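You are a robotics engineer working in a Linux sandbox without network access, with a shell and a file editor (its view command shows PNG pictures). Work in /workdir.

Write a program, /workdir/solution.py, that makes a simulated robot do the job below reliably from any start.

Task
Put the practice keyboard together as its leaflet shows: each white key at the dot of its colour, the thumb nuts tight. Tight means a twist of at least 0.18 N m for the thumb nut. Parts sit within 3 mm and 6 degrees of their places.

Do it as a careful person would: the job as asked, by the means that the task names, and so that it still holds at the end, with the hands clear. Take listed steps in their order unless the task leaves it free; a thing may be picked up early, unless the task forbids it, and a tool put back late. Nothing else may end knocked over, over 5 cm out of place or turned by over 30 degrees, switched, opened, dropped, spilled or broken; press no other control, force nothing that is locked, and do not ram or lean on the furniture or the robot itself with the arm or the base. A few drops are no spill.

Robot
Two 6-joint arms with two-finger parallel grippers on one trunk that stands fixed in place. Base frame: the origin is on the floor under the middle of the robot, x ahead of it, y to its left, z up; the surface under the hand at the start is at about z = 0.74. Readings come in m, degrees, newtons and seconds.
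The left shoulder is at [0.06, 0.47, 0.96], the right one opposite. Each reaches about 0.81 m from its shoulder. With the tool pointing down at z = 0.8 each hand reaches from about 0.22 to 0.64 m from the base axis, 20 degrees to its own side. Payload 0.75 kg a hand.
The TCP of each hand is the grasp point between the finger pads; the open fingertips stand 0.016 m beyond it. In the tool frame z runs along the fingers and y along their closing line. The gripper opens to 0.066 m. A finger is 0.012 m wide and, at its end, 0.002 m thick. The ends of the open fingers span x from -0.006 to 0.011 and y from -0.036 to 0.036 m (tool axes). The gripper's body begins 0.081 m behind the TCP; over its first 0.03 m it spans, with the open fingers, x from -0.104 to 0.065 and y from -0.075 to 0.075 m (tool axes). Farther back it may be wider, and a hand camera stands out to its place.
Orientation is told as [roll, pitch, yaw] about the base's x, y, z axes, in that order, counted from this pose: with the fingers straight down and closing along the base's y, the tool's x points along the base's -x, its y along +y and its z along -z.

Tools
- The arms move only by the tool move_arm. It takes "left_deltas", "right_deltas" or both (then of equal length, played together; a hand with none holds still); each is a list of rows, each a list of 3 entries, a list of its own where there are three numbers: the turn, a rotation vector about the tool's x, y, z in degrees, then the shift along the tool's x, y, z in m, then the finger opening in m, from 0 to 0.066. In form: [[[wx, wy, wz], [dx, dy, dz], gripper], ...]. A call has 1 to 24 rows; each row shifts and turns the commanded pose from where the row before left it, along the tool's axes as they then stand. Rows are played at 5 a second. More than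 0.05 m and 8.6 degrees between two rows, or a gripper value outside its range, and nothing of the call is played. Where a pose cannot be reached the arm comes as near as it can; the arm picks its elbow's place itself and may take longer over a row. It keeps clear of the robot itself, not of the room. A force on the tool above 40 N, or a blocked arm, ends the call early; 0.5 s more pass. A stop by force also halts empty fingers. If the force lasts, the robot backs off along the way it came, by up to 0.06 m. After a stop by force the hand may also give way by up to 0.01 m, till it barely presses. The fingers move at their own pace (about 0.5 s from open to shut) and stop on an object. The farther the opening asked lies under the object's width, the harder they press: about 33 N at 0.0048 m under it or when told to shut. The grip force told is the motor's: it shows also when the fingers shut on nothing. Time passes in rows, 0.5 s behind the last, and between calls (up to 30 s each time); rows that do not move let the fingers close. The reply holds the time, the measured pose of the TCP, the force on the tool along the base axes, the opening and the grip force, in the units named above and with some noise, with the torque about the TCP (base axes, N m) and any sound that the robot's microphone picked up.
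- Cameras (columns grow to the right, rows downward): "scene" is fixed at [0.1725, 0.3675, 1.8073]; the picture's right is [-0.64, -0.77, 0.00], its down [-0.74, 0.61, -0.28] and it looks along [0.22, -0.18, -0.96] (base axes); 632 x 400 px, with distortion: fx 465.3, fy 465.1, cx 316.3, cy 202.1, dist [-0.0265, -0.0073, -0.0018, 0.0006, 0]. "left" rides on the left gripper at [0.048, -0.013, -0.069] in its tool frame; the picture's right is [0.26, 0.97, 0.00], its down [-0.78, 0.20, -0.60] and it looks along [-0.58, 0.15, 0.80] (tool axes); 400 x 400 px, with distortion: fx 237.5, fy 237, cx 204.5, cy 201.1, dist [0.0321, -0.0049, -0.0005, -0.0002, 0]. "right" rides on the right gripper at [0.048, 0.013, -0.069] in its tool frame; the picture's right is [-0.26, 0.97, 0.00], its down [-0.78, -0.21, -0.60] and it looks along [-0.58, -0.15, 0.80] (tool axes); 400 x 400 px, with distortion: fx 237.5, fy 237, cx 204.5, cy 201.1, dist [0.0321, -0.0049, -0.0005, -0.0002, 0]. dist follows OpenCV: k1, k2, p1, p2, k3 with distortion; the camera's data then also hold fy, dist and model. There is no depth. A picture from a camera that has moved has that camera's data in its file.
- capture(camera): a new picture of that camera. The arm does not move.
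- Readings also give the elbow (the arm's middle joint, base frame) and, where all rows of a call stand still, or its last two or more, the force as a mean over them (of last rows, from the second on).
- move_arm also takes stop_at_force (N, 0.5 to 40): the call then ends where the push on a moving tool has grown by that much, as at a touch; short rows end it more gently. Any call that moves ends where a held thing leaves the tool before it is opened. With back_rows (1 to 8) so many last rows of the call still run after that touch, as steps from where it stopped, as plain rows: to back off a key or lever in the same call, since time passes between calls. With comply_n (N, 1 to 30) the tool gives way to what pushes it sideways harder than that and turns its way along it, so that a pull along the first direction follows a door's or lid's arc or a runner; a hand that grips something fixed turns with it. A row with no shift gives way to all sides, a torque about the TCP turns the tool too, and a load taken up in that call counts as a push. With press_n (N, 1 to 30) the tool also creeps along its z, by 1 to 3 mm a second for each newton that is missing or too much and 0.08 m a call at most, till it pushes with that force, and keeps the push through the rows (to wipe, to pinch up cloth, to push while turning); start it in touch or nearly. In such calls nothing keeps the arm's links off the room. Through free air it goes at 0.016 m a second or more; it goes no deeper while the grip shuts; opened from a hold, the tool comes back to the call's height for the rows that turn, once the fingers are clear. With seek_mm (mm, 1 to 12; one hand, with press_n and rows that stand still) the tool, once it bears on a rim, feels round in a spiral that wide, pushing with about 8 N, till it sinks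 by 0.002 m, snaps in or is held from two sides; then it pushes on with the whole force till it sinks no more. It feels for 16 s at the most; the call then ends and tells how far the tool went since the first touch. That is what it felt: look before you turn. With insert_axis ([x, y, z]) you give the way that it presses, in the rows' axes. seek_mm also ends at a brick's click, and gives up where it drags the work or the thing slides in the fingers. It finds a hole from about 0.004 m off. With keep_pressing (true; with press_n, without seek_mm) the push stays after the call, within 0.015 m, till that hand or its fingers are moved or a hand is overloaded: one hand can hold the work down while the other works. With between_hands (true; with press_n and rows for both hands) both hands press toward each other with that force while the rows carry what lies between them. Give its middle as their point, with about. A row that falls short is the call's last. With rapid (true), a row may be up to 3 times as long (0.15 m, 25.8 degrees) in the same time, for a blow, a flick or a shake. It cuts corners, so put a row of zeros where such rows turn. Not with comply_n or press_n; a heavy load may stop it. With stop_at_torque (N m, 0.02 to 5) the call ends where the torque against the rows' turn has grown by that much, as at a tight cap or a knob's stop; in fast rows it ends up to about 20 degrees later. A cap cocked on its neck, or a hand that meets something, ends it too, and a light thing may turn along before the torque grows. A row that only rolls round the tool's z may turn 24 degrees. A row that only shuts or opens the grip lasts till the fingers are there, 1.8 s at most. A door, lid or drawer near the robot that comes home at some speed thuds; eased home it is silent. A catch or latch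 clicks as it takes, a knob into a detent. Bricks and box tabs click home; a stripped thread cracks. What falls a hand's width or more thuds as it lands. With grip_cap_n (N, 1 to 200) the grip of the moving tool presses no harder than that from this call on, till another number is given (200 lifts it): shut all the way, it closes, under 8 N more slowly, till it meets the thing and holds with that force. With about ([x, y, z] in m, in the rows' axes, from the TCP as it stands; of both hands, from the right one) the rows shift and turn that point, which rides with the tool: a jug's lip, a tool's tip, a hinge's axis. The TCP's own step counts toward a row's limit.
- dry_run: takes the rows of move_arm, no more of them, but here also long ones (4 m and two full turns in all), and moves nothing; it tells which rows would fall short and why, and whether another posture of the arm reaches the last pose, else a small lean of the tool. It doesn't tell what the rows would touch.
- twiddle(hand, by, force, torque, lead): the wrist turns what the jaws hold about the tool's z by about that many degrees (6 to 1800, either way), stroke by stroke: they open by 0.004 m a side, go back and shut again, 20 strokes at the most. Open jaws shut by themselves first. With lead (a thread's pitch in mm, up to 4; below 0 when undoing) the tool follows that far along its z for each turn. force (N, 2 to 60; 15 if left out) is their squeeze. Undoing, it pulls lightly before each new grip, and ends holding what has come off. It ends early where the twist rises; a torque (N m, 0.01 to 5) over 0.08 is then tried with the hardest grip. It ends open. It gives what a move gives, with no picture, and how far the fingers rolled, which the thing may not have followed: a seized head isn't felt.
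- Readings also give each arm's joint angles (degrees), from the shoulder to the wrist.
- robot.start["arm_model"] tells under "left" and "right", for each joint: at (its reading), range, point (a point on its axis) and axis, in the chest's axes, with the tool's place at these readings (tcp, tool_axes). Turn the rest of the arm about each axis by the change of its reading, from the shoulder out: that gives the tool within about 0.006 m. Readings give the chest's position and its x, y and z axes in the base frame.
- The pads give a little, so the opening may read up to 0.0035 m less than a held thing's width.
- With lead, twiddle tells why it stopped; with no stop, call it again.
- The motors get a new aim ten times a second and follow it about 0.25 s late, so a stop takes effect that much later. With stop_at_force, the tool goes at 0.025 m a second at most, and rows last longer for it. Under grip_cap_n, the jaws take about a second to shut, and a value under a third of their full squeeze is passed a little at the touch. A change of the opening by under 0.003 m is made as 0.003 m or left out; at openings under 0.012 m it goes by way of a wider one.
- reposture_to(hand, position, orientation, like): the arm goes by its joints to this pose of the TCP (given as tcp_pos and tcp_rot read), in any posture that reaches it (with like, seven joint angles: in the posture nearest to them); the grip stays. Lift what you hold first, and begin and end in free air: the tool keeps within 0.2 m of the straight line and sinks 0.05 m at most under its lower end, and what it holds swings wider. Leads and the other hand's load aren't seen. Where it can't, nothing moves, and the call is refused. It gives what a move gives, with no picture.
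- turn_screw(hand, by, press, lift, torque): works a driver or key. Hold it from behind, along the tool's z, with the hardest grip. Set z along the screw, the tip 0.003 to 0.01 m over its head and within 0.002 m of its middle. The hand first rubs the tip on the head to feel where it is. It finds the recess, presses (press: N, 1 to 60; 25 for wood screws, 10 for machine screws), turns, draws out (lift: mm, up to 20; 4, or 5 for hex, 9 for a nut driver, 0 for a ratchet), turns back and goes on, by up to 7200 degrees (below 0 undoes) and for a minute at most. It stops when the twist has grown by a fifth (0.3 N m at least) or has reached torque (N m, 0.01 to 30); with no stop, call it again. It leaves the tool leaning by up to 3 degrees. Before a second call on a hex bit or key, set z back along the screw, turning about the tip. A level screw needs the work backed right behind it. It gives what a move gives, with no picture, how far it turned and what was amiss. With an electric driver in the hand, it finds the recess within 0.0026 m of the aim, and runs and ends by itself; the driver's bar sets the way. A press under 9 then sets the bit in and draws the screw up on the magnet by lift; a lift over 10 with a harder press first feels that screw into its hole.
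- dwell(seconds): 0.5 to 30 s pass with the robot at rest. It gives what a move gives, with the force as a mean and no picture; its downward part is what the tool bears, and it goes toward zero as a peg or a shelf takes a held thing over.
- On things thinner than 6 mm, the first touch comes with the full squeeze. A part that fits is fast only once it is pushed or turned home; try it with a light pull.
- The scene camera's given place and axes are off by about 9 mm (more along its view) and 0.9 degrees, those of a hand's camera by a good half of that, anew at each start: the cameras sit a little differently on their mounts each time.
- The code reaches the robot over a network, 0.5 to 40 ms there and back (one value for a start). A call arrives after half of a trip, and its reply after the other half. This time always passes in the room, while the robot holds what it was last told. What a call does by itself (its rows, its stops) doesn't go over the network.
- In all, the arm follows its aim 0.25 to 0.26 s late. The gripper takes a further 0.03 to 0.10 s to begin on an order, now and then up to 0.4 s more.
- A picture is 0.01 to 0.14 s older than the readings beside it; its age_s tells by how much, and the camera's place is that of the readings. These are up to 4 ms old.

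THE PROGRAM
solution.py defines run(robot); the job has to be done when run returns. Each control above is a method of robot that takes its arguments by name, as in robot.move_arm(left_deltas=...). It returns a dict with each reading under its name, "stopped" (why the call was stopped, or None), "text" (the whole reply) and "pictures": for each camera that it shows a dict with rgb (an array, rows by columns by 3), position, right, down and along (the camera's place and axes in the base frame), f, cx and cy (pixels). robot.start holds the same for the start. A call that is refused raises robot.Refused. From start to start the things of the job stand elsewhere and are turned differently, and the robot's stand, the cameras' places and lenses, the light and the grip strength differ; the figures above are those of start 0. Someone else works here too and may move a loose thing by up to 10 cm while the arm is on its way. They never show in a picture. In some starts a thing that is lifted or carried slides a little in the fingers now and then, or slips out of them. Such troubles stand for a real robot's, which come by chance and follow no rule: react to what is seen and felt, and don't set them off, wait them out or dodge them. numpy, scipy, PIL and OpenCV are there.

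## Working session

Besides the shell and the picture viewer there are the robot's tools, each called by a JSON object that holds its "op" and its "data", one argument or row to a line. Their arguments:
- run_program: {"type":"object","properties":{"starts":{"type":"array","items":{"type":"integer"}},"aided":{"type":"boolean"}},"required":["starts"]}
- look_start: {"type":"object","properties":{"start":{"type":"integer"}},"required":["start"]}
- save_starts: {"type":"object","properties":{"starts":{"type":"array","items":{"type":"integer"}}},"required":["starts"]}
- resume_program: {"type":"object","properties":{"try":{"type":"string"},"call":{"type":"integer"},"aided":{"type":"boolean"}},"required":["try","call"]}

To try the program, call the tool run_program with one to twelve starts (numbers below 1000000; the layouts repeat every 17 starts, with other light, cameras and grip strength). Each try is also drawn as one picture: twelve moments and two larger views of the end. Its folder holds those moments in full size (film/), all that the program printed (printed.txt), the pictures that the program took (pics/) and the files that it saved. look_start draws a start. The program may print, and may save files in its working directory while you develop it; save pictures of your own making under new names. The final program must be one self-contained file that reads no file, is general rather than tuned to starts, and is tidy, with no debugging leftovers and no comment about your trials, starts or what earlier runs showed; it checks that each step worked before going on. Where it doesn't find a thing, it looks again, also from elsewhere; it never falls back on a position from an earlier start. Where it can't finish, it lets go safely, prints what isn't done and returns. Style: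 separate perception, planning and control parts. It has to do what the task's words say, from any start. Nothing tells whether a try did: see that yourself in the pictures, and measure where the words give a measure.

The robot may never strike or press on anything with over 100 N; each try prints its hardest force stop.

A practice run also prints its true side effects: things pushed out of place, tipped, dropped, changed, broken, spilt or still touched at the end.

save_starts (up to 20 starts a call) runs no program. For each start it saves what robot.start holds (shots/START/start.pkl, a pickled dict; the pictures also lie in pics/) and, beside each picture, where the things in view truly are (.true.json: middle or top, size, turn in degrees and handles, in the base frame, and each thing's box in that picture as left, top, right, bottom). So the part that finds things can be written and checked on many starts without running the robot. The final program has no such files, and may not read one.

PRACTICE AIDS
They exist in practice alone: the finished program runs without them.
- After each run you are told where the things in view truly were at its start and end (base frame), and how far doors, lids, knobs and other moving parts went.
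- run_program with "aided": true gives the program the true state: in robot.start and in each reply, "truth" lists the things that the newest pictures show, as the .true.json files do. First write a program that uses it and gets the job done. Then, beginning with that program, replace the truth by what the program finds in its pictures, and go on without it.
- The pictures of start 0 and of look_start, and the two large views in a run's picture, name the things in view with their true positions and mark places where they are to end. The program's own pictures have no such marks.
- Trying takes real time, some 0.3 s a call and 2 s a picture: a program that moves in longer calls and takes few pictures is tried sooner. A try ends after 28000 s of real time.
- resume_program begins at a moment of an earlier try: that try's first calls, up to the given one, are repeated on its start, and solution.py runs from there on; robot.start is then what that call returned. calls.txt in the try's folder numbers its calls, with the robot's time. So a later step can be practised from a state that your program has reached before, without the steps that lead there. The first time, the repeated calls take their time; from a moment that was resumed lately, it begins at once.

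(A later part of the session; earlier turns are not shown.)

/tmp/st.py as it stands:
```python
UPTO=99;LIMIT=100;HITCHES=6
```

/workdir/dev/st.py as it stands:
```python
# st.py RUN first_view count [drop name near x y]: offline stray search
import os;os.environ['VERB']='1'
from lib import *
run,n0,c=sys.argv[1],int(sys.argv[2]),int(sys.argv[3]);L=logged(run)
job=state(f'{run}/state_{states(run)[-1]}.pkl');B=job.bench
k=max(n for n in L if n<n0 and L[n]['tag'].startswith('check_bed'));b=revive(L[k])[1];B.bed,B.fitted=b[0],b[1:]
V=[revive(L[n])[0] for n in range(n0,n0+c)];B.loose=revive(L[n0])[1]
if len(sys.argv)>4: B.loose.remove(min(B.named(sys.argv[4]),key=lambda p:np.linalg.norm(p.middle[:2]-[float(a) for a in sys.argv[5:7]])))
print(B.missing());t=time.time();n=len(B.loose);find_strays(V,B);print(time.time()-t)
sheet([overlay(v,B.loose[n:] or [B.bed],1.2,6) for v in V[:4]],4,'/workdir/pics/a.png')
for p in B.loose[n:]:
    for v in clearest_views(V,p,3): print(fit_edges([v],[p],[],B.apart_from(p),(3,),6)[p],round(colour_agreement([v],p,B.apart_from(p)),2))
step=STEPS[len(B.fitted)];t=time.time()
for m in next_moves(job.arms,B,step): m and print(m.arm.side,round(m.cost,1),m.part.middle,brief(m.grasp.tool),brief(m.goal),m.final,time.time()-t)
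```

```bash
cd /workdir; wc -l src/*.py dev/*.py; ls runs | tail -15; cat dev/full.sh mk.sh
```

```text
    14 src/00_head.py
    79 src/10_space.py
    33 src/15_looks.py
    91 src/20_shapes.py
   108 src/22_kit.py
    79 src/30_kinematics.py
    38 src/32_hand.py
   336 src/40_fit.py
   356 src/45_find.py
   144 src/46_stray.py
    81 src/48_bench.py
   113 src/50_plan.py
   280 src/55_grasp.py
   221 src/70_arm.py
   267 src/75_look.py
   253 src/80_skills.py
    76 src/85_screw.py
   121 src/90_run.py
     4 dev/a3.py
    33 dev/ba0.py
    35 dev/ba1.py
    50 dev/ba2.py
    19 dev/c1.py
    17 dev/d1.py
    11 dev/d2.py
    13 dev/d3.py
     6 dev/d4.py
    10 dev/draw.py
     7 dev/ed.py
    19 dev/f1.py
    13 dev/f2.py
    14 dev/f3.py
    46 dev/geo.py
    63 dev/h.py
    10 dev/k1.py
    28 dev/k2.py
    27 dev/kin0.py
    49 dev/lib.py
    36 dev/m1.py
    22 dev/m10.py
    11 dev/m11.py
    11 dev/m2.py
     7 dev/m3.py
    11 dev/m4.py
    14 dev/m5.py
    13 dev/m6.py
    24 dev/m7.py
    30 dev/m8.py
    32 dev/m9.py
    12 dev/o1.py
    37 dev/p1.py
    21 dev/pl.py
    21 dev/s1.py
     4 dev/show.py
    14 dev/st.py
     5 dev/t1.py
    15 dev/t2.py
    11 dev/t3.py
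    21 dev/t4.py
    13 dev/t5.py
     5 dev/t6.py
    11 dev/v.py
    29 dev/x1.py
    24 dev/x10.py
    51 dev/x2.py
    20 dev/x3.py
    21 dev/x4.py
    11 dev/x5.py
    21 dev/x6.py
    17 dev/x7.py
     0 dev/x8.py
    45 dev/x9.py
    31 dev/xlib.py
  3835 total
030_start113
031_start113
032_start113
033_start102
033_start104
033_start105
033_start106
033_start108
033_start109
033_start110
033_start111
033_start115
033_start116
033_start117
033_start120
#!/bin/bash
# full.sh UPTO LIMIT_MINUTES [HITCHES]: builds solution.py with the harness for whole tries
cd /workdir; echo "UPTO=$1;LIMIT=$2;HITCHES=${3:-4}" > /tmp/st.py && ./mk.sh dev/h.py /tmp/st.py; date
#!/bin/bash
# mk.sh [dev files]: builds solution.py
cd /workdir; if [ $# -gt 0 ]; then (echo "import os; os.environ['OPENBLAS_NUM_THREADS']='1'"; cat src/*.py "$@") > solution.py; else cat src/*.py > solution.py; fi; python3 -m py_compile solution.py
```

```bash
cd /workdir; cat src/80_skills.py
```

```text
# ======================================================================
# Control: taking, setting down and fitting parts
# ======================================================================

class Lowering:
    """Brings the part in one hand down over its pins, first one pin and then the other."""

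    def __init__(self, lookout, arm, step, goal):
        self.lookout, self.bench, self.arm, self.part = lookout, lookout.bench, arm, arm.held
        self.seat = inverse(self.bench.bed.pose) @ goal
        self.seat[2, 3] = step.seat[2, 3]
        camera = apply(self.seat @ inverse(arm.hold), arm.kinematics.mount[:3, 3])
        self.pins = np.array(sorted(step.pins, key=lambda pin: (-pin[2], np.linalg.norm(pin - camera))))
        self.span = self.pins[-1] - self.pins[0]
        self.first_depth = 5.0 if self.part.kind in ("key", "sharp") else 7.0
        # Where both pins are equally high, the part is tilted so that it meets the second one later.
        self.tilt = np.cross(self.span, UP) * max(0.0, 1.2 * self.first_depth + self.span[2]) / max(self.span @ self.span, 1)

    def over(self, height, aside=(0, 0), swing=0.0, tilted=1.0):
        """The tool pose that holds the first hole at a height over its pin, shifted aside or swung about the pin."""
        pivot = shift(*self.pins[0, :2], self.seat[2, 3])
        turn = pivot @ turn_z(swing) @ from_twist(np.r_[0, 0, 0, tilted * self.tilt]) @ inverse(pivot)
        return self.bench.bed.pose @ shift(*aside, height - self.seat[2, 3]) @ turn @ self.seat @ inverse(self.arm.hold)

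    @property
    def holes(self):
        """Where the lower ends of the part's holes were last seen, in the bed's frame."""
        holes = self.pins * (1, 1, 0) + UP * self.seat[2, 3]
        return apply(inverse(self.bench.bed.pose) @ self.part.pose @ inverse(self.seat), holes)

    @property
    def height(self):
        return self.holes[0, 2]

    def depths(self):
        """Looks, and returns how deep each pin is in its hole; zero or less where it isn't in."""
        self.lookout.sight_bed(self.arm)
        offsets = self.pins - self.holes
        trace("  holes", (-offsets).round(1).tolist(), self.arm.reply[self.arm.side + "_ft_force"])
        return offsets[:, 2] * (np.linalg.norm(offsets[:, :2], axis=1) < 4)

    def approach(self):
        arm, top = self.arm, self.pins[0, 2]
        self.lookout.send(arm, above(arm.kinematics, self.over(top), 38))
        self.lookout.sight_bed(arm, first=True)

    def feel_for_hole(self, height, radii):
        """Circles the part on the pin that holds it up. A soft arm gives way sideways as it presses, which is made up for."""
        aside = np.zeros(2)
        for radius in radii:
            miss = self.arm.miss(self.over(height))
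            trace("    step", miss.round(1), radius, self.arm.reply[self.arm.side + "_ft_force"])
            if miss[2] > -0.4 * self.first_depth:
                return
            aside = np.clip(aside + 0.8 * miss[:2], -4, 4)
            self.arm.steer([shift(*aside) @ self.over(height, radius * way) for _, way in circling(11)], True)

    def meet_first_pin(self):
        arm, top = self.arm, self.pins[0, 2]
        for radius in (1.0, 1.4, 1.9, 1.4, 2.4):
            arm.glide(self.over(top + 5 + 1.5 * arm.scatter))
            self.depths()
            way_there = [blend(arm.tool, self.over(top + 1), share) for share in np.linspace(0.25, 1, 6)]
            arm.steer(way_there + [self.over(top - depth) for depth in np.arange(self.first_depth + 1)], True)
            self.feel_for_hole(top - self.first_depth, (radius, radius + 0.7))
            if self.depths()[0] > 0.47 * self.first_depth:
                return
        raise Trouble(f"the {self.part.name} does not find its pin")

    def slide(self, end, tilted=1.0):
        """Takes the part along its pins to a height, in short steps, and jiggles it past the step in a stud."""
        arm, height, binds = self.arm, self.height, 0
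        while height != end:
            height = max(end, height - 9, SHANK_TOP - 6 if height > SHANK_TOP - 3 else end)
            arm.glide(self.over(height, tilted=tilted), 3, touching=True)
            if arm.held_up(self.over(height, tilted=tilted)):
                if self.part.kind not in ("cheek", "rail"):
                    return
                binds += 1
                self.depths()
                if binds > 8:
                    raise Trouble(f"the {self.part.name} binds on its pin")
                height = self.height
                self.jiggle(height, tilted, binds)
                self.depths()

    def jiggle(self, height, tilted, bearing):
        """Rubs the part to and fro over whatever holds it up, with a growing push."""
        self.arm.steer([self.over(height - 4 * share, (1.8 + 1.5 * share) * sway, 0, tilted)
                        for share, sway in crisscross(23, bearing)], True)

    def meet_second_pin(self, lowest):
        arm, (first, second) = self.arm, self.pins[:, 2]
        start, end = min(first - self.first_depth + 0.5, second + 3), max(lowest, second - 9)
        clear_of_neighbour = 0.6 * DEG * (self.part.kind == "key")
        for radius in (0.7, 1.4, 2.2, 3.0) + (4.0,) * (self.part.kind == "rail"):
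            if abs(self.height - start) > 2.5:
                self.slide(start)
            reach = radius / np.linalg.norm(self.span[:2]) + 0.15 * DEG
            arm.steer([self.over(start + (end - start) * share, (0, 0), clear_of_neighbour * share + reach * sway[1], 1 - share)
                       for share, sway in wiggle(22)], True)
            if self.depths().min() > 2.6:
                return
        raise Trouble(f"the {self.part.name} does not go down")

    def lowest(self):
        """The lowest height to which the hand can take the part and still open."""
        heights = self.seat[2, 3] + np.arange(0.5, 17)
        rooms = [hand_room(self.over(height, tilted=0), self.arm.width + 5, self.bench.apart_from(self.part), 0) for height in heights]
        return max([heights[0]] + [height + 1 for height, clear in zip(heights, rooms) if clear < 0.7])


class Fitter:
    """The hands' skills."""

    def __init__(self, lookout):
        self.lookout, self.bench = lookout, lookout.bench

    def widest_opening(self, tool, width, part):
        """The opening that leaves the fingers most room between a part and its neighbours."""
        others = self.bench.apart_from(part)
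        return width + 2 * max((9, 7, 5, 4, 3), key=lambda gap: min(gap, hand_room(tool, width + 2 * gap, others, 0)))

    def close_on(self, move, tool, wider=0.0):
        """Shuts the fingers, which are about at a tool pose, on a part. Returns by how much they missed that pose."""
        arm = move.arm
        arm.grip(0)
        trace("gripped", arm.width, arm.miss(tool).round(1), arm.reply[arm.side + "_gripper_force"])
        if not -4.5 < arm.width - move.grasp.width < 6 + wider:
            raise Trouble(f"the fingers did not close on the {move.part.name}")
        missed = from_twist(to_twist(inverse(arm.tool) @ tool) * (1, 0, 1, 0, 1, 0))
        arm.held, arm.hold, arm.errand = move.part, missed @ inverse(move.grasp.tool), move
        return missed

    def take(self, move):
        """Picks a loose part up."""
        arm, part, grasp = move.arm, move.part, move.grasp
        part.pose = min((part.pose @ turn for turn in symmetries(part.name)), key=lambda like: np.abs(like - move.start).sum())
        grip = inverse(part.pose) @ move.start @ grasp.tool
        arm.opening = WIDE_OPEN
        self.lookout.send(arm, above(arm.kinematics, part.pose @ grip, 50))
        if not self.lookout.sight_part(arm, part):
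            raise Trouble(f"the {part.name} is not where it was")
        tool = part.pose @ grip
        wider = 10 * np.abs(grip - grasp.tool)[:3, 1].max()
        arm.opening = self.widest_opening(tool, grasp.width + wider, part)
        if not (arm.glide(shift(z=26) @ tool) and arm.settle(tool, 1.7, 6)):
            raise Trouble(f"the fingers do not get down to the {part.name}")
        missed = self.close_on(move, tool, wider)
        holds = [missed @ blend(inverse(grasp.tool), inverse(grip), share) for share in (1, 0.5)]
        if not self.lookout.fit_load(arm, arm.picture(), holds):
            arm.held = None
            raise Trouble(f"the {part.name} is not where it was")
        arm.lift(45)
        self.lookout.sight_load(arm, holds)

    def hand_over(self, offer, onward):
        """Passes the held part to the other hand."""
        giver, taker, part = offer.arm, onward.arm, offer.part
        self.lookout.send(giver, giver.kinematics.joints(offer.goal @ inverse(giver.hold)))
        self.lookout.sight_load(giver)
        taker.opening = WIDE_OPEN
        near = taker.kinematics.joints(part.pose @ onward.grasp.tool @ shift(z=-55))
        if near is None or not taker.travel(near, part.middle[2] + 20):
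            raise Trouble(f"the {taker.side} hand does not get to the {part.name}")
        self.lookout.sight_offer(taker, giver)
        tool = part.pose @ onward.grasp.tool
        taker.opening = onward.grasp.width + 20
        if not (taker.settle(tool @ shift(z=-26), 3) and taker.settle(tool, 1.7)):
            raise Trouble(f"the {taker.side} hand does not get to the {part.name}")
        self.close_on(onward._replace(start=onward.goal), tool)
        giver.held = None
        giver.grip(offer.grasp.width + 20)
        giver.glide(giver.tool @ shift(z=-60))

    def let_go(self, arm):
        """Opens the fingers just enough, and takes the hand up."""
        part, arm.held = arm.held, None
        part.pose = arm.tool @ arm.hold
        arm.grip(self.widest_opening(arm.tool, arm.width, part))
        arm.glide(shift(z=22) @ arm.tool, 6)
        arm.lift(25)
        arm.grip(WIDE_OPEN)

    def put_down(self, move):
        """Lays the held part on the mat."""
        arm, part, level = move.arm, move.part, self.bench.level
        self.lookout.send(arm, above(arm.kinematics, move.goal @ move.grasp.tool, 45))
        seen = self.lookout.fit_load(arm, arm.picture())
        tool = move.goal @ inverse(arm.hold)
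        if seen and arm.solve(tool) is not None and hand_room(tool, arm.width, self.bench.apart_from(part), level) > -3:
            arm.descend(tool, 7)
        else:
            arm.descend(move.goal @ move.grasp.tool, 35)
        self.let_go(arm)
        rest = lying(part.shape, quarter_turns(move.goal))
        part.pose = shift(*part.middle[:2], level) @ turn_z(heading(part.pose)) @ shift(*-apply(rest, part.shape.middle)[:2]) @ rest

    def press(self, arm, part, tool, rise):
        """Pushes a part that stands `rise` too high down with the shut fingers, at the place where they held it."""
        tip = apply(inverse(part.pose) @ tool, (PAD_MIDDLE, 0, FINGER[0, 0]))
        top = 60 - min(part.shape.cast(np.array([tip[0], 0, 60]), -UP[None])[0][0], 60)
        tool = shift(z=top - tip[2]) @ tool
        arm.opening = 0
        self.lookout.send(arm, above(arm.kinematics, tool, 25))
        arm.glide(shift(z=6) @ tool)
        for depth in np.arange(-2, rise + 2, 4):
            arm.steer([shift(*0.8 * sway, -depth - 4 * share) @ tool for share, sway in circling(8)], True)
            if arm.miss(shift(z=-depth - 4) @ tool)[2] < -7:
                break
        arm.lift(45)
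        arm.grip(WIDE_OPEN)

    def seat(self, move, step):
        """Lowers the held part on to its pins, lets it go and sees that it is home."""
        arm, part = move.arm, move.part
        lowering = Lowering(self.lookout, arm, step, move.goal)
        lowering.approach()
        lowering.meet_first_pin()
        lowering.meet_second_pin(lowering.lowest())
        lowering.slide(lowering.lowest(), tilted=0)
        tool = lowering.over(lowering.lowest(), tilted=0)
        trace("release", lowering.lowest() - step.seat[2, 3], arm.miss(tool).round(1))
        self.let_go(arm)
        for presses_left in (2, 1, 0):
            off = self.lookout.sight_seated(arm, part, lowering.seat)
            if off < (2.0 if presses_left else 2.8):
                return
            if off > 20 or not presses_left:
                raise Trouble(f"the {part.name} is not in its seat")
            self.press(arm, part, tool, off)

    def start_nut(self, move, step):
        """Slips the held nut over its stud, down to the start of the thread, and lets it go."""
        lowering = Lowering(self.lookout, move.arm, step, move.goal)
        lowering.approach()
        lowering.meet_first_pin()
        lowering.slide(step.seat[2, 3] + THREAD_LENGTH)
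        if lowering.depths()[0] < 6:
            raise Trouble("the nut does not go down its stud")
        self.let_go(move.arm)

    def back_off(self, arm):
        """Takes a hand up from whatever it was doing, with its part if it still has one."""
        if arm.held and not arm.holding:
            arm.held.pose = arm.tool @ arm.hold
            self.bench.loose.remove(arm.held)
            arm.held = None
        if not arm.held and arm.opening < arm.width + 1 < WIDE_OPEN:
            arm.grip(arm.width + 8)
        arm.lift(np.clip(self.bench.level + HIGH_ENOUGH + 30 - arm.tool[2, 3], 0, 75), 6)
```

```bash
cd /workdir; cat src/85_screw.py src/90_run.py dev/h.py
```

```text
class Screwing:
    """Runs a thumb nut down its stud stroke by stroke, and tightens it."""

    # Twists in N m: one that a running nut doesn't take, and one that is over 0.18 beyond the doubt of a reading.
    STIFF, TIGHT = 0.12, 0.22

    def __init__(self, lookout, nut, step):
        self.lookout, self.bench, self.nut, self.step = lookout, lookout.bench, nut, step
        self.plan = best_stroke(lookout.arms, self.bench, step)
        if not self.plan:
            raise Trouble("no hand can turn the nut")
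        self.arm, self.angle, self.running = self.plan.arm, self.plan.first, []
        trace("SCREW", self.arm.side, brief(self.plan.grasp.tool), round(self.plan.first / DEG), round(self.plan.last / DEG))

    @property
    def gap(self):
        """How high the nut was last seen over the rail."""
        return (inverse(self.bench.bed.pose @ self.step.seat) @ self.nut.pose)[2, 3]

    def at(self, angle, lift=0.0):
        return self.bench.bed.pose @ self.step.seat @ shift(z=self.gap + lift) @ turn_z(angle) @ self.plan.grasp.tool

    def turn(self, to, gripping):
        """Takes the hand round the stud."""
        angles = np.linspace(self.angle, to, int(abs(to - self.angle) / (8.1 * DEG)) + 2)[1:]
        self.angle, self.arm.opening = to, 0 if gripping else self.plan.grasp.width + 14
        if not self.arm.steer([self.at(angle, -0.7 * gripping) for angle in angles], gripping):
            raise Trouble("the hand does not get round the nut")

    def drive(self, by):
        """Turns the nut clockwise. Returns the twist on it: what is read beyond the friction that the wrist has there."""
        self.turn(max(self.angle - by, self.plan.last), gripping=True)
        if abs(self.arm.width - self.plan.grasp.width) > 4:
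            raise Trouble("the fingers have lost the nut")
        reading = self.arm.twist / -self.plan.grasp.tool[2, 2]
        twist = reading - np.median([0.05] + [read for angle, read in self.running if abs(angle - self.angle) < 40 * DEG])
        if twist < self.STIFF and by > 10 * DEG:
            self.running.append((self.angle, reading))
        trace("  turn", round(by / DEG), round(twist, 2), round(reading, 2), round(self.arm.width, 1), self.arm.miss(self.at(self.angle)).round(1))
        return twist

    def stroke(self, stiff):
        """Grips the nut, turns it as far as the arm goes or till it holds, and goes back. Returns the greatest twist on it.

        Pads that slip round a tight nut catch on its ribs, so a stiff nut is felt in short steps from one rib to the next.
        """
        twists, steps_left = [], 8
        while steps_left and self.angle > self.plan.last + 3 * DEG:
            feeling = bool(twists) and (stiff or max(twists) > self.STIFF)
            twists.append(self.drive((4.3 if feeling else 22 if stiff else 37) * DEG))
            steps_left -= feeling
        self.turn(self.plan.first, gripping=False)
        return max(twists)

    def tighten(self):
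        """Returns once the nut is down and has twice held against enough twist."""
        arm, held, idle, twist = self.arm, 0, 0.0, 0.0
        arm.opening = self.plan.grasp.width + 14
        self.lookout.send(arm, above(arm.kinematics, self.at(self.angle), 28))
        self.lookout.sight_nut(arm, self.nut)
        mark = self.gap
        while held < 2 or self.gap > 0.7 * THREAD_LENGTH:
            if idle > 3:
                raise Trouble("the nut does not go down tight")
            if not (arm.near(self.at(self.angle), 1.8) or arm.settle(self.at(self.angle), 1.8)):
                raise Trouble("the fingers do not get down to the nut")
            twist = self.stroke(stiff=twist > self.STIFF)
            held = (held + (twist > self.TIGHT)) * (twist > self.STIFF)
            self.lookout.sight_nut(arm, self.nut)
            idle += (self.plan.first - self.plan.last) / (2 * np.pi)
            if self.gap < mark - THREAD_PITCH / 3:
                mark, idle = self.gap, 0.0
            trace("stroke", round(twist, 2), "gap", round(self.gap, 2))
        arm.lift(40)


# ======================================================================
# The job
# ======================================================================

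class Assembly:
    """Goes through the leaflet's steps, and sorts out what goes wrong on the way."""

    MOST_MOVES = {"fit": 12, "tighten": 4}

    def __init__(self, robot):
        self.arms, self.bench = [Arm(robot, side) for side in ("left", "right")], Bench()
        self.lookout = Lookout(self.arms, self.bench)
        self.fitter = Fitter(self.lookout)
        self.hitches = (Trouble, robot.Refused)
        self.move = None

    def left_to_do(self):
        """The tasks that are still open, in their order: (verb, step)."""
        bench = self.bench
        return ([("tighten", step) for part, step in zip(bench.fitted, STEPS) if part.kind == "nut" and part not in bench.tight]
                + [("fit", step) for step in STEPS[len(bench.fitted):]])

    def attempt(self, action, *arguments):
        """Returns whether an action went through."""
        try:
            action(*arguments)
            return True
        except self.hitches as hitch:
            print(f"Hitch: {hitch}.")
            trace("HITCH", action.__name__, hitch)
            return False

    def fit(self, step):
        """Makes one move toward fitting a step's part: to its seat, to a better place, upright, or clear of another."""
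        arms, bench, fitter = self.arms, self.bench, self.fitter
        for part in bench.named(step.name):
            if in_seat(part, bench.bed.pose @ step.seat):
                bench.take_as_fitted(part, step)
                return
        move, onward = next_moves(arms, bench, step)
        if not move:
            raise Trouble(f"no hand can get at the {step.name}")
        trace("STEP", step.name, move.part.name, move.arm.side, move.final, bool(onward), round(move.cost, 1), brief(move.grasp.tool))
        self.move = move
        fitter.take(move)
        if onward:
            fitter.hand_over(move, onward)
        if not move.final:
            fitter.put_down(onward or move)
            if move.part.kind == "nut":
                self.lookout.check_place(move.part.middle)
            return
        (fitter.start_nut if step.name == "nut" else fitter.seat)(move, step)
        bench.take_as_fitted(move.part, step)

    def tighten(self, step):
        nut = next(part for part, its_step in zip(self.bench.fitted, STEPS) if its_step is step)
        Screwing(self.lookout, nut, step).tighten()
        self.bench.tight.append(nut)

    def check_bed(self):
        """Finds the bed again, and takes back the last step if its part isn't where it was put."""
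        bench, view = self.bench, self.lookout.check_bed()
        if not view:
            raise Trouble("the key bed is nowhere to be seen")
        if bench.fitted and bench.fitted[-1] not in bench.tight and bench.fitted[-1] in self.lookout.astray(view):
            bench.loose.append(bench.fitted.pop())
            self.lookout.check_place(bench.loose[-1].middle)

    def unload(self, arm):
        if arm.holding:
            self.fitter.put_down(unloading_move(arm, self.bench))

    def recover(self, step):
        """Frees the hands after a hitch, and finds out how things stand."""
        for arm in self.arms:
            self.attempt(self.fitter.back_off, arm)
        self.attempt(self.check_bed)
        for arm in self.arms:
            if not self.attempt(self.unload, arm):
                self.attempt(self.fitter.back_off, arm)
        if self.move:
            self.move.arm.mishaps[id(self.move.grasp)] += 1
        for part in [self.move.part] if self.move else self.bench.named(step.name)[-1:]:
            self.attempt(self.lookout.check_place, part.middle)
        self.attempt(self.lookout.find_missing)

    def work(self):
        moves = collections.Counter()
        self.attempt(self.lookout.find_missing)
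        while self.left_to_do():
            verb, step = self.left_to_do()[0]
            moves[verb, id(step)] += 1
            if moves[verb, id(step)] > self.MOST_MOVES[verb]:
                return
            self.move = None
            if any(arm.held for arm in self.arms) or not self.attempt(self.fit if verb == "fit" else self.tighten, step):
                self.recover(step)

    def inspect(self):
        """A last look at the keyboard."""
        view = self.lookout.check_bed()
        for part in self.lookout.astray(view) if view else ():
            print(f"The {part.name} does not look seated.")

    def finish(self):
        for arm in self.arms:
            self.attempt(self.unload, arm)
            self.attempt(self.lookout.park, arm)
        tasks = [f"{verb} the {step.name}" for verb, step in self.left_to_do()]
        print(f"Not done: {', '.join(tasks)}." if tasks else "The keyboard is put together, and both nuts are tight.")


def run(robot):
    job = Assembly(robot)
    if job.attempt(job.lookout.survey) or job.attempt(job.lookout.survey):
        job.work()
        job.attempt(job.inspect)
    job.finish()

# ---------------- development harness
import pickle,time,traceback
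np.set_printoptions(precision=2,suppress=True,linewidth=220)
exec(open('/workdir/dev/draw.py').read())
class Counted:
    n=0;hitches=0;clock=0;views=0
    def __init__(s,r): s.r=r;s.start=r.start;s.Refused=r.Refused
    def __getattr__(s,k):
        def f(**a):
            if time.time()-T0>60*globals().get('LIMIT',20) or os.path.exists('/tmp/stop'): trace('TIME LIMIT');raise Enough
            Counted.n+=1;d=getattr(s.r,k)(**a);Counted.clock=d.get('clock',Counted.clock)
            odd=[l for l in d['text'].split('\n') if any(w in l.lower() for w in('sound','heard','thud','click','stop','reach','left the','slip','crack')) and 'so far' not in l]
            if k!='capture' and (odd or d.get('stopped')): trace('  !',k,d.get('stopped'),' / '.join(odd)[:400])
            return d
        return f
def trace(*a):
    Counted.hitches+=a[0]=='HITCH'
    with open('trace.txt','a') as f: print('%d %.0fs'%(Counted.n,Counted.clock),*a,file=f)
def trace_views(views,bodies,tag):
    for v in views: trace_view(v,bodies,tag,v is views[0])
def trace_view(view,bodies,tag,say=True):
    Counted.views+=1;say and trace('v%d'%Counted.views,tag)
    with open('views.pkl','ab') as f: pickle.dump(dict(n=Counted.views,tag=tag,png=cv2.imencode('.png',view.rgb)[1],free=np.packbits(view.free),v={k:getattr(view,k) for k in('gain','joints','focal','centre','distortion','pose')},kin=dict(view.kinematics.__dict__),bodies=[(b.name,b.pose) for b in bodies]),f)
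def save_state(arms,bench,tag):
    trace('STATE',tag,'real %.0f cpu %.0f rss %.0f'%(time.time()-T0,time.process_time(),resource.getrusage(0).ru_maxrss/1e3))
    pickle.dump(dict(arms=[(a.kinematics.__dict__,{k:getattr(a,k) for k in('gain','command','opening','last_opening','joints','width')}|dict(servo={k:v for k,v in a.servo.__dict__.items() if k!='kinematics'})) for a in arms],bed=bench.bed.pose,mat=bench.mat,loose=[(p.name,p.pose) for p in bench.loose],fitted=[(p.name,p.pose) for p in bench.fitted],tight=len(bench.tight)),open('state_%d.pkl'%Counted.n,'wb'))
def load_state(robot,path):
    D=pickle.load(open('/workdir/runs/'+path,'rb'));Counted.n=int(path.split('_')[-1][:-4]);robot.start=pickle.load(open('/workdir/shots/0/start.pkl','rb'))
    job=Assembly(robot);b=job.bench
    for a,(k,d) in zip(job.arms,D['arms']): a.kinematics.__dict__.update(k);s=d.pop('servo',{});a.__dict__.update(d);a.servo.restart(a.kinematics.forward(a.command));a.servo.__dict__.update(s)
    b.bed=Part('bed',D['bed']);b.mat=D['mat'];b.loose=[Part(*p) for p in D['loose']];b.fitted=[Part(*p) for p in D['fitted']];b.tight=b.fitted[15:15+D.get('tight',0)]
    return job
import resource
T0=time.time();_run=run
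class Enough(Exception): pass
def _saving(f):
    def g(s,step):
        save_state(s.arms,s.bench,f.__name__+' '+step.name)
        done=len(s.bench.fitted)+len(s.bench.tight)
        if done>getattr(Counted,'done',-1): Counted.done=done;Counted.hitches=0
        if done>=globals().get('UPTO',99) or Counted.hitches>=globals().get('HITCHES',4): print('dev stop at',step.name);raise Enough
        return f(s,step)
    g.__name__=f.__name__;return g
Assembly.fit=_saving(Assembly.fit);Assembly.tighten=_saving(Assembly.tighten)
def run(robot):
    global print
    robot=Counted(robot);say=__builtins__['print'] if isinstance(__builtins__,dict) else __builtins__.print
    def print(*a,**k):
        if k or not a[0].startswith('Hitch'): say(*a,**k)
    try:
        if 'STATE' in globals(): job=load_state(robot,STATE);job.work();job.attempt(job.inspect);job.finish()
        else: _run(robot)
    except Enough: pass
    except Exception: trace('CRASH',traceback.format_exc());print(traceback.format_exc()[-500:])
    trace('END','real %.0f cpu %.0f'%(time.time()-T0,time.process_time()))
_follow=Arm.follow
def _logged_follow(s,path,touching=False,**o):
    q0=s.joints.copy();ok=_follow(s,path,touching,**o)
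    with open('moves.txt','a') as f: print(Counted.n,s.side[0],len(path),'T'*touching,ok,'SURPRISE'*int(s.servo.surprised and not touching),'q',(s.joints/DEG).round(),'dq',((path[-1]-(path[-2] if len(path)>1 else q0))/DEG).round(2),'err',((s.joints-path[-1])/DEG).round(2),'miss',(s.kinematics.forward(path[-1])-s.kinematics.forward(s.joints))[:3,3].round(1),s.reply[s.side+'_ft_force'],s.reply[s.side+'_wrist_torque'],round(s.width,1),file=f)
    with open('moves.pkl','ab') as f: pickle.dump((Counted.n,s.side,ok,touching,s.held and s.held.name,q0,path[-2] if len(path)>1 else q0,path[-1],s.command,s.joints,len(path)),f)
    return ok
Arm.follow=_logged_follow
```

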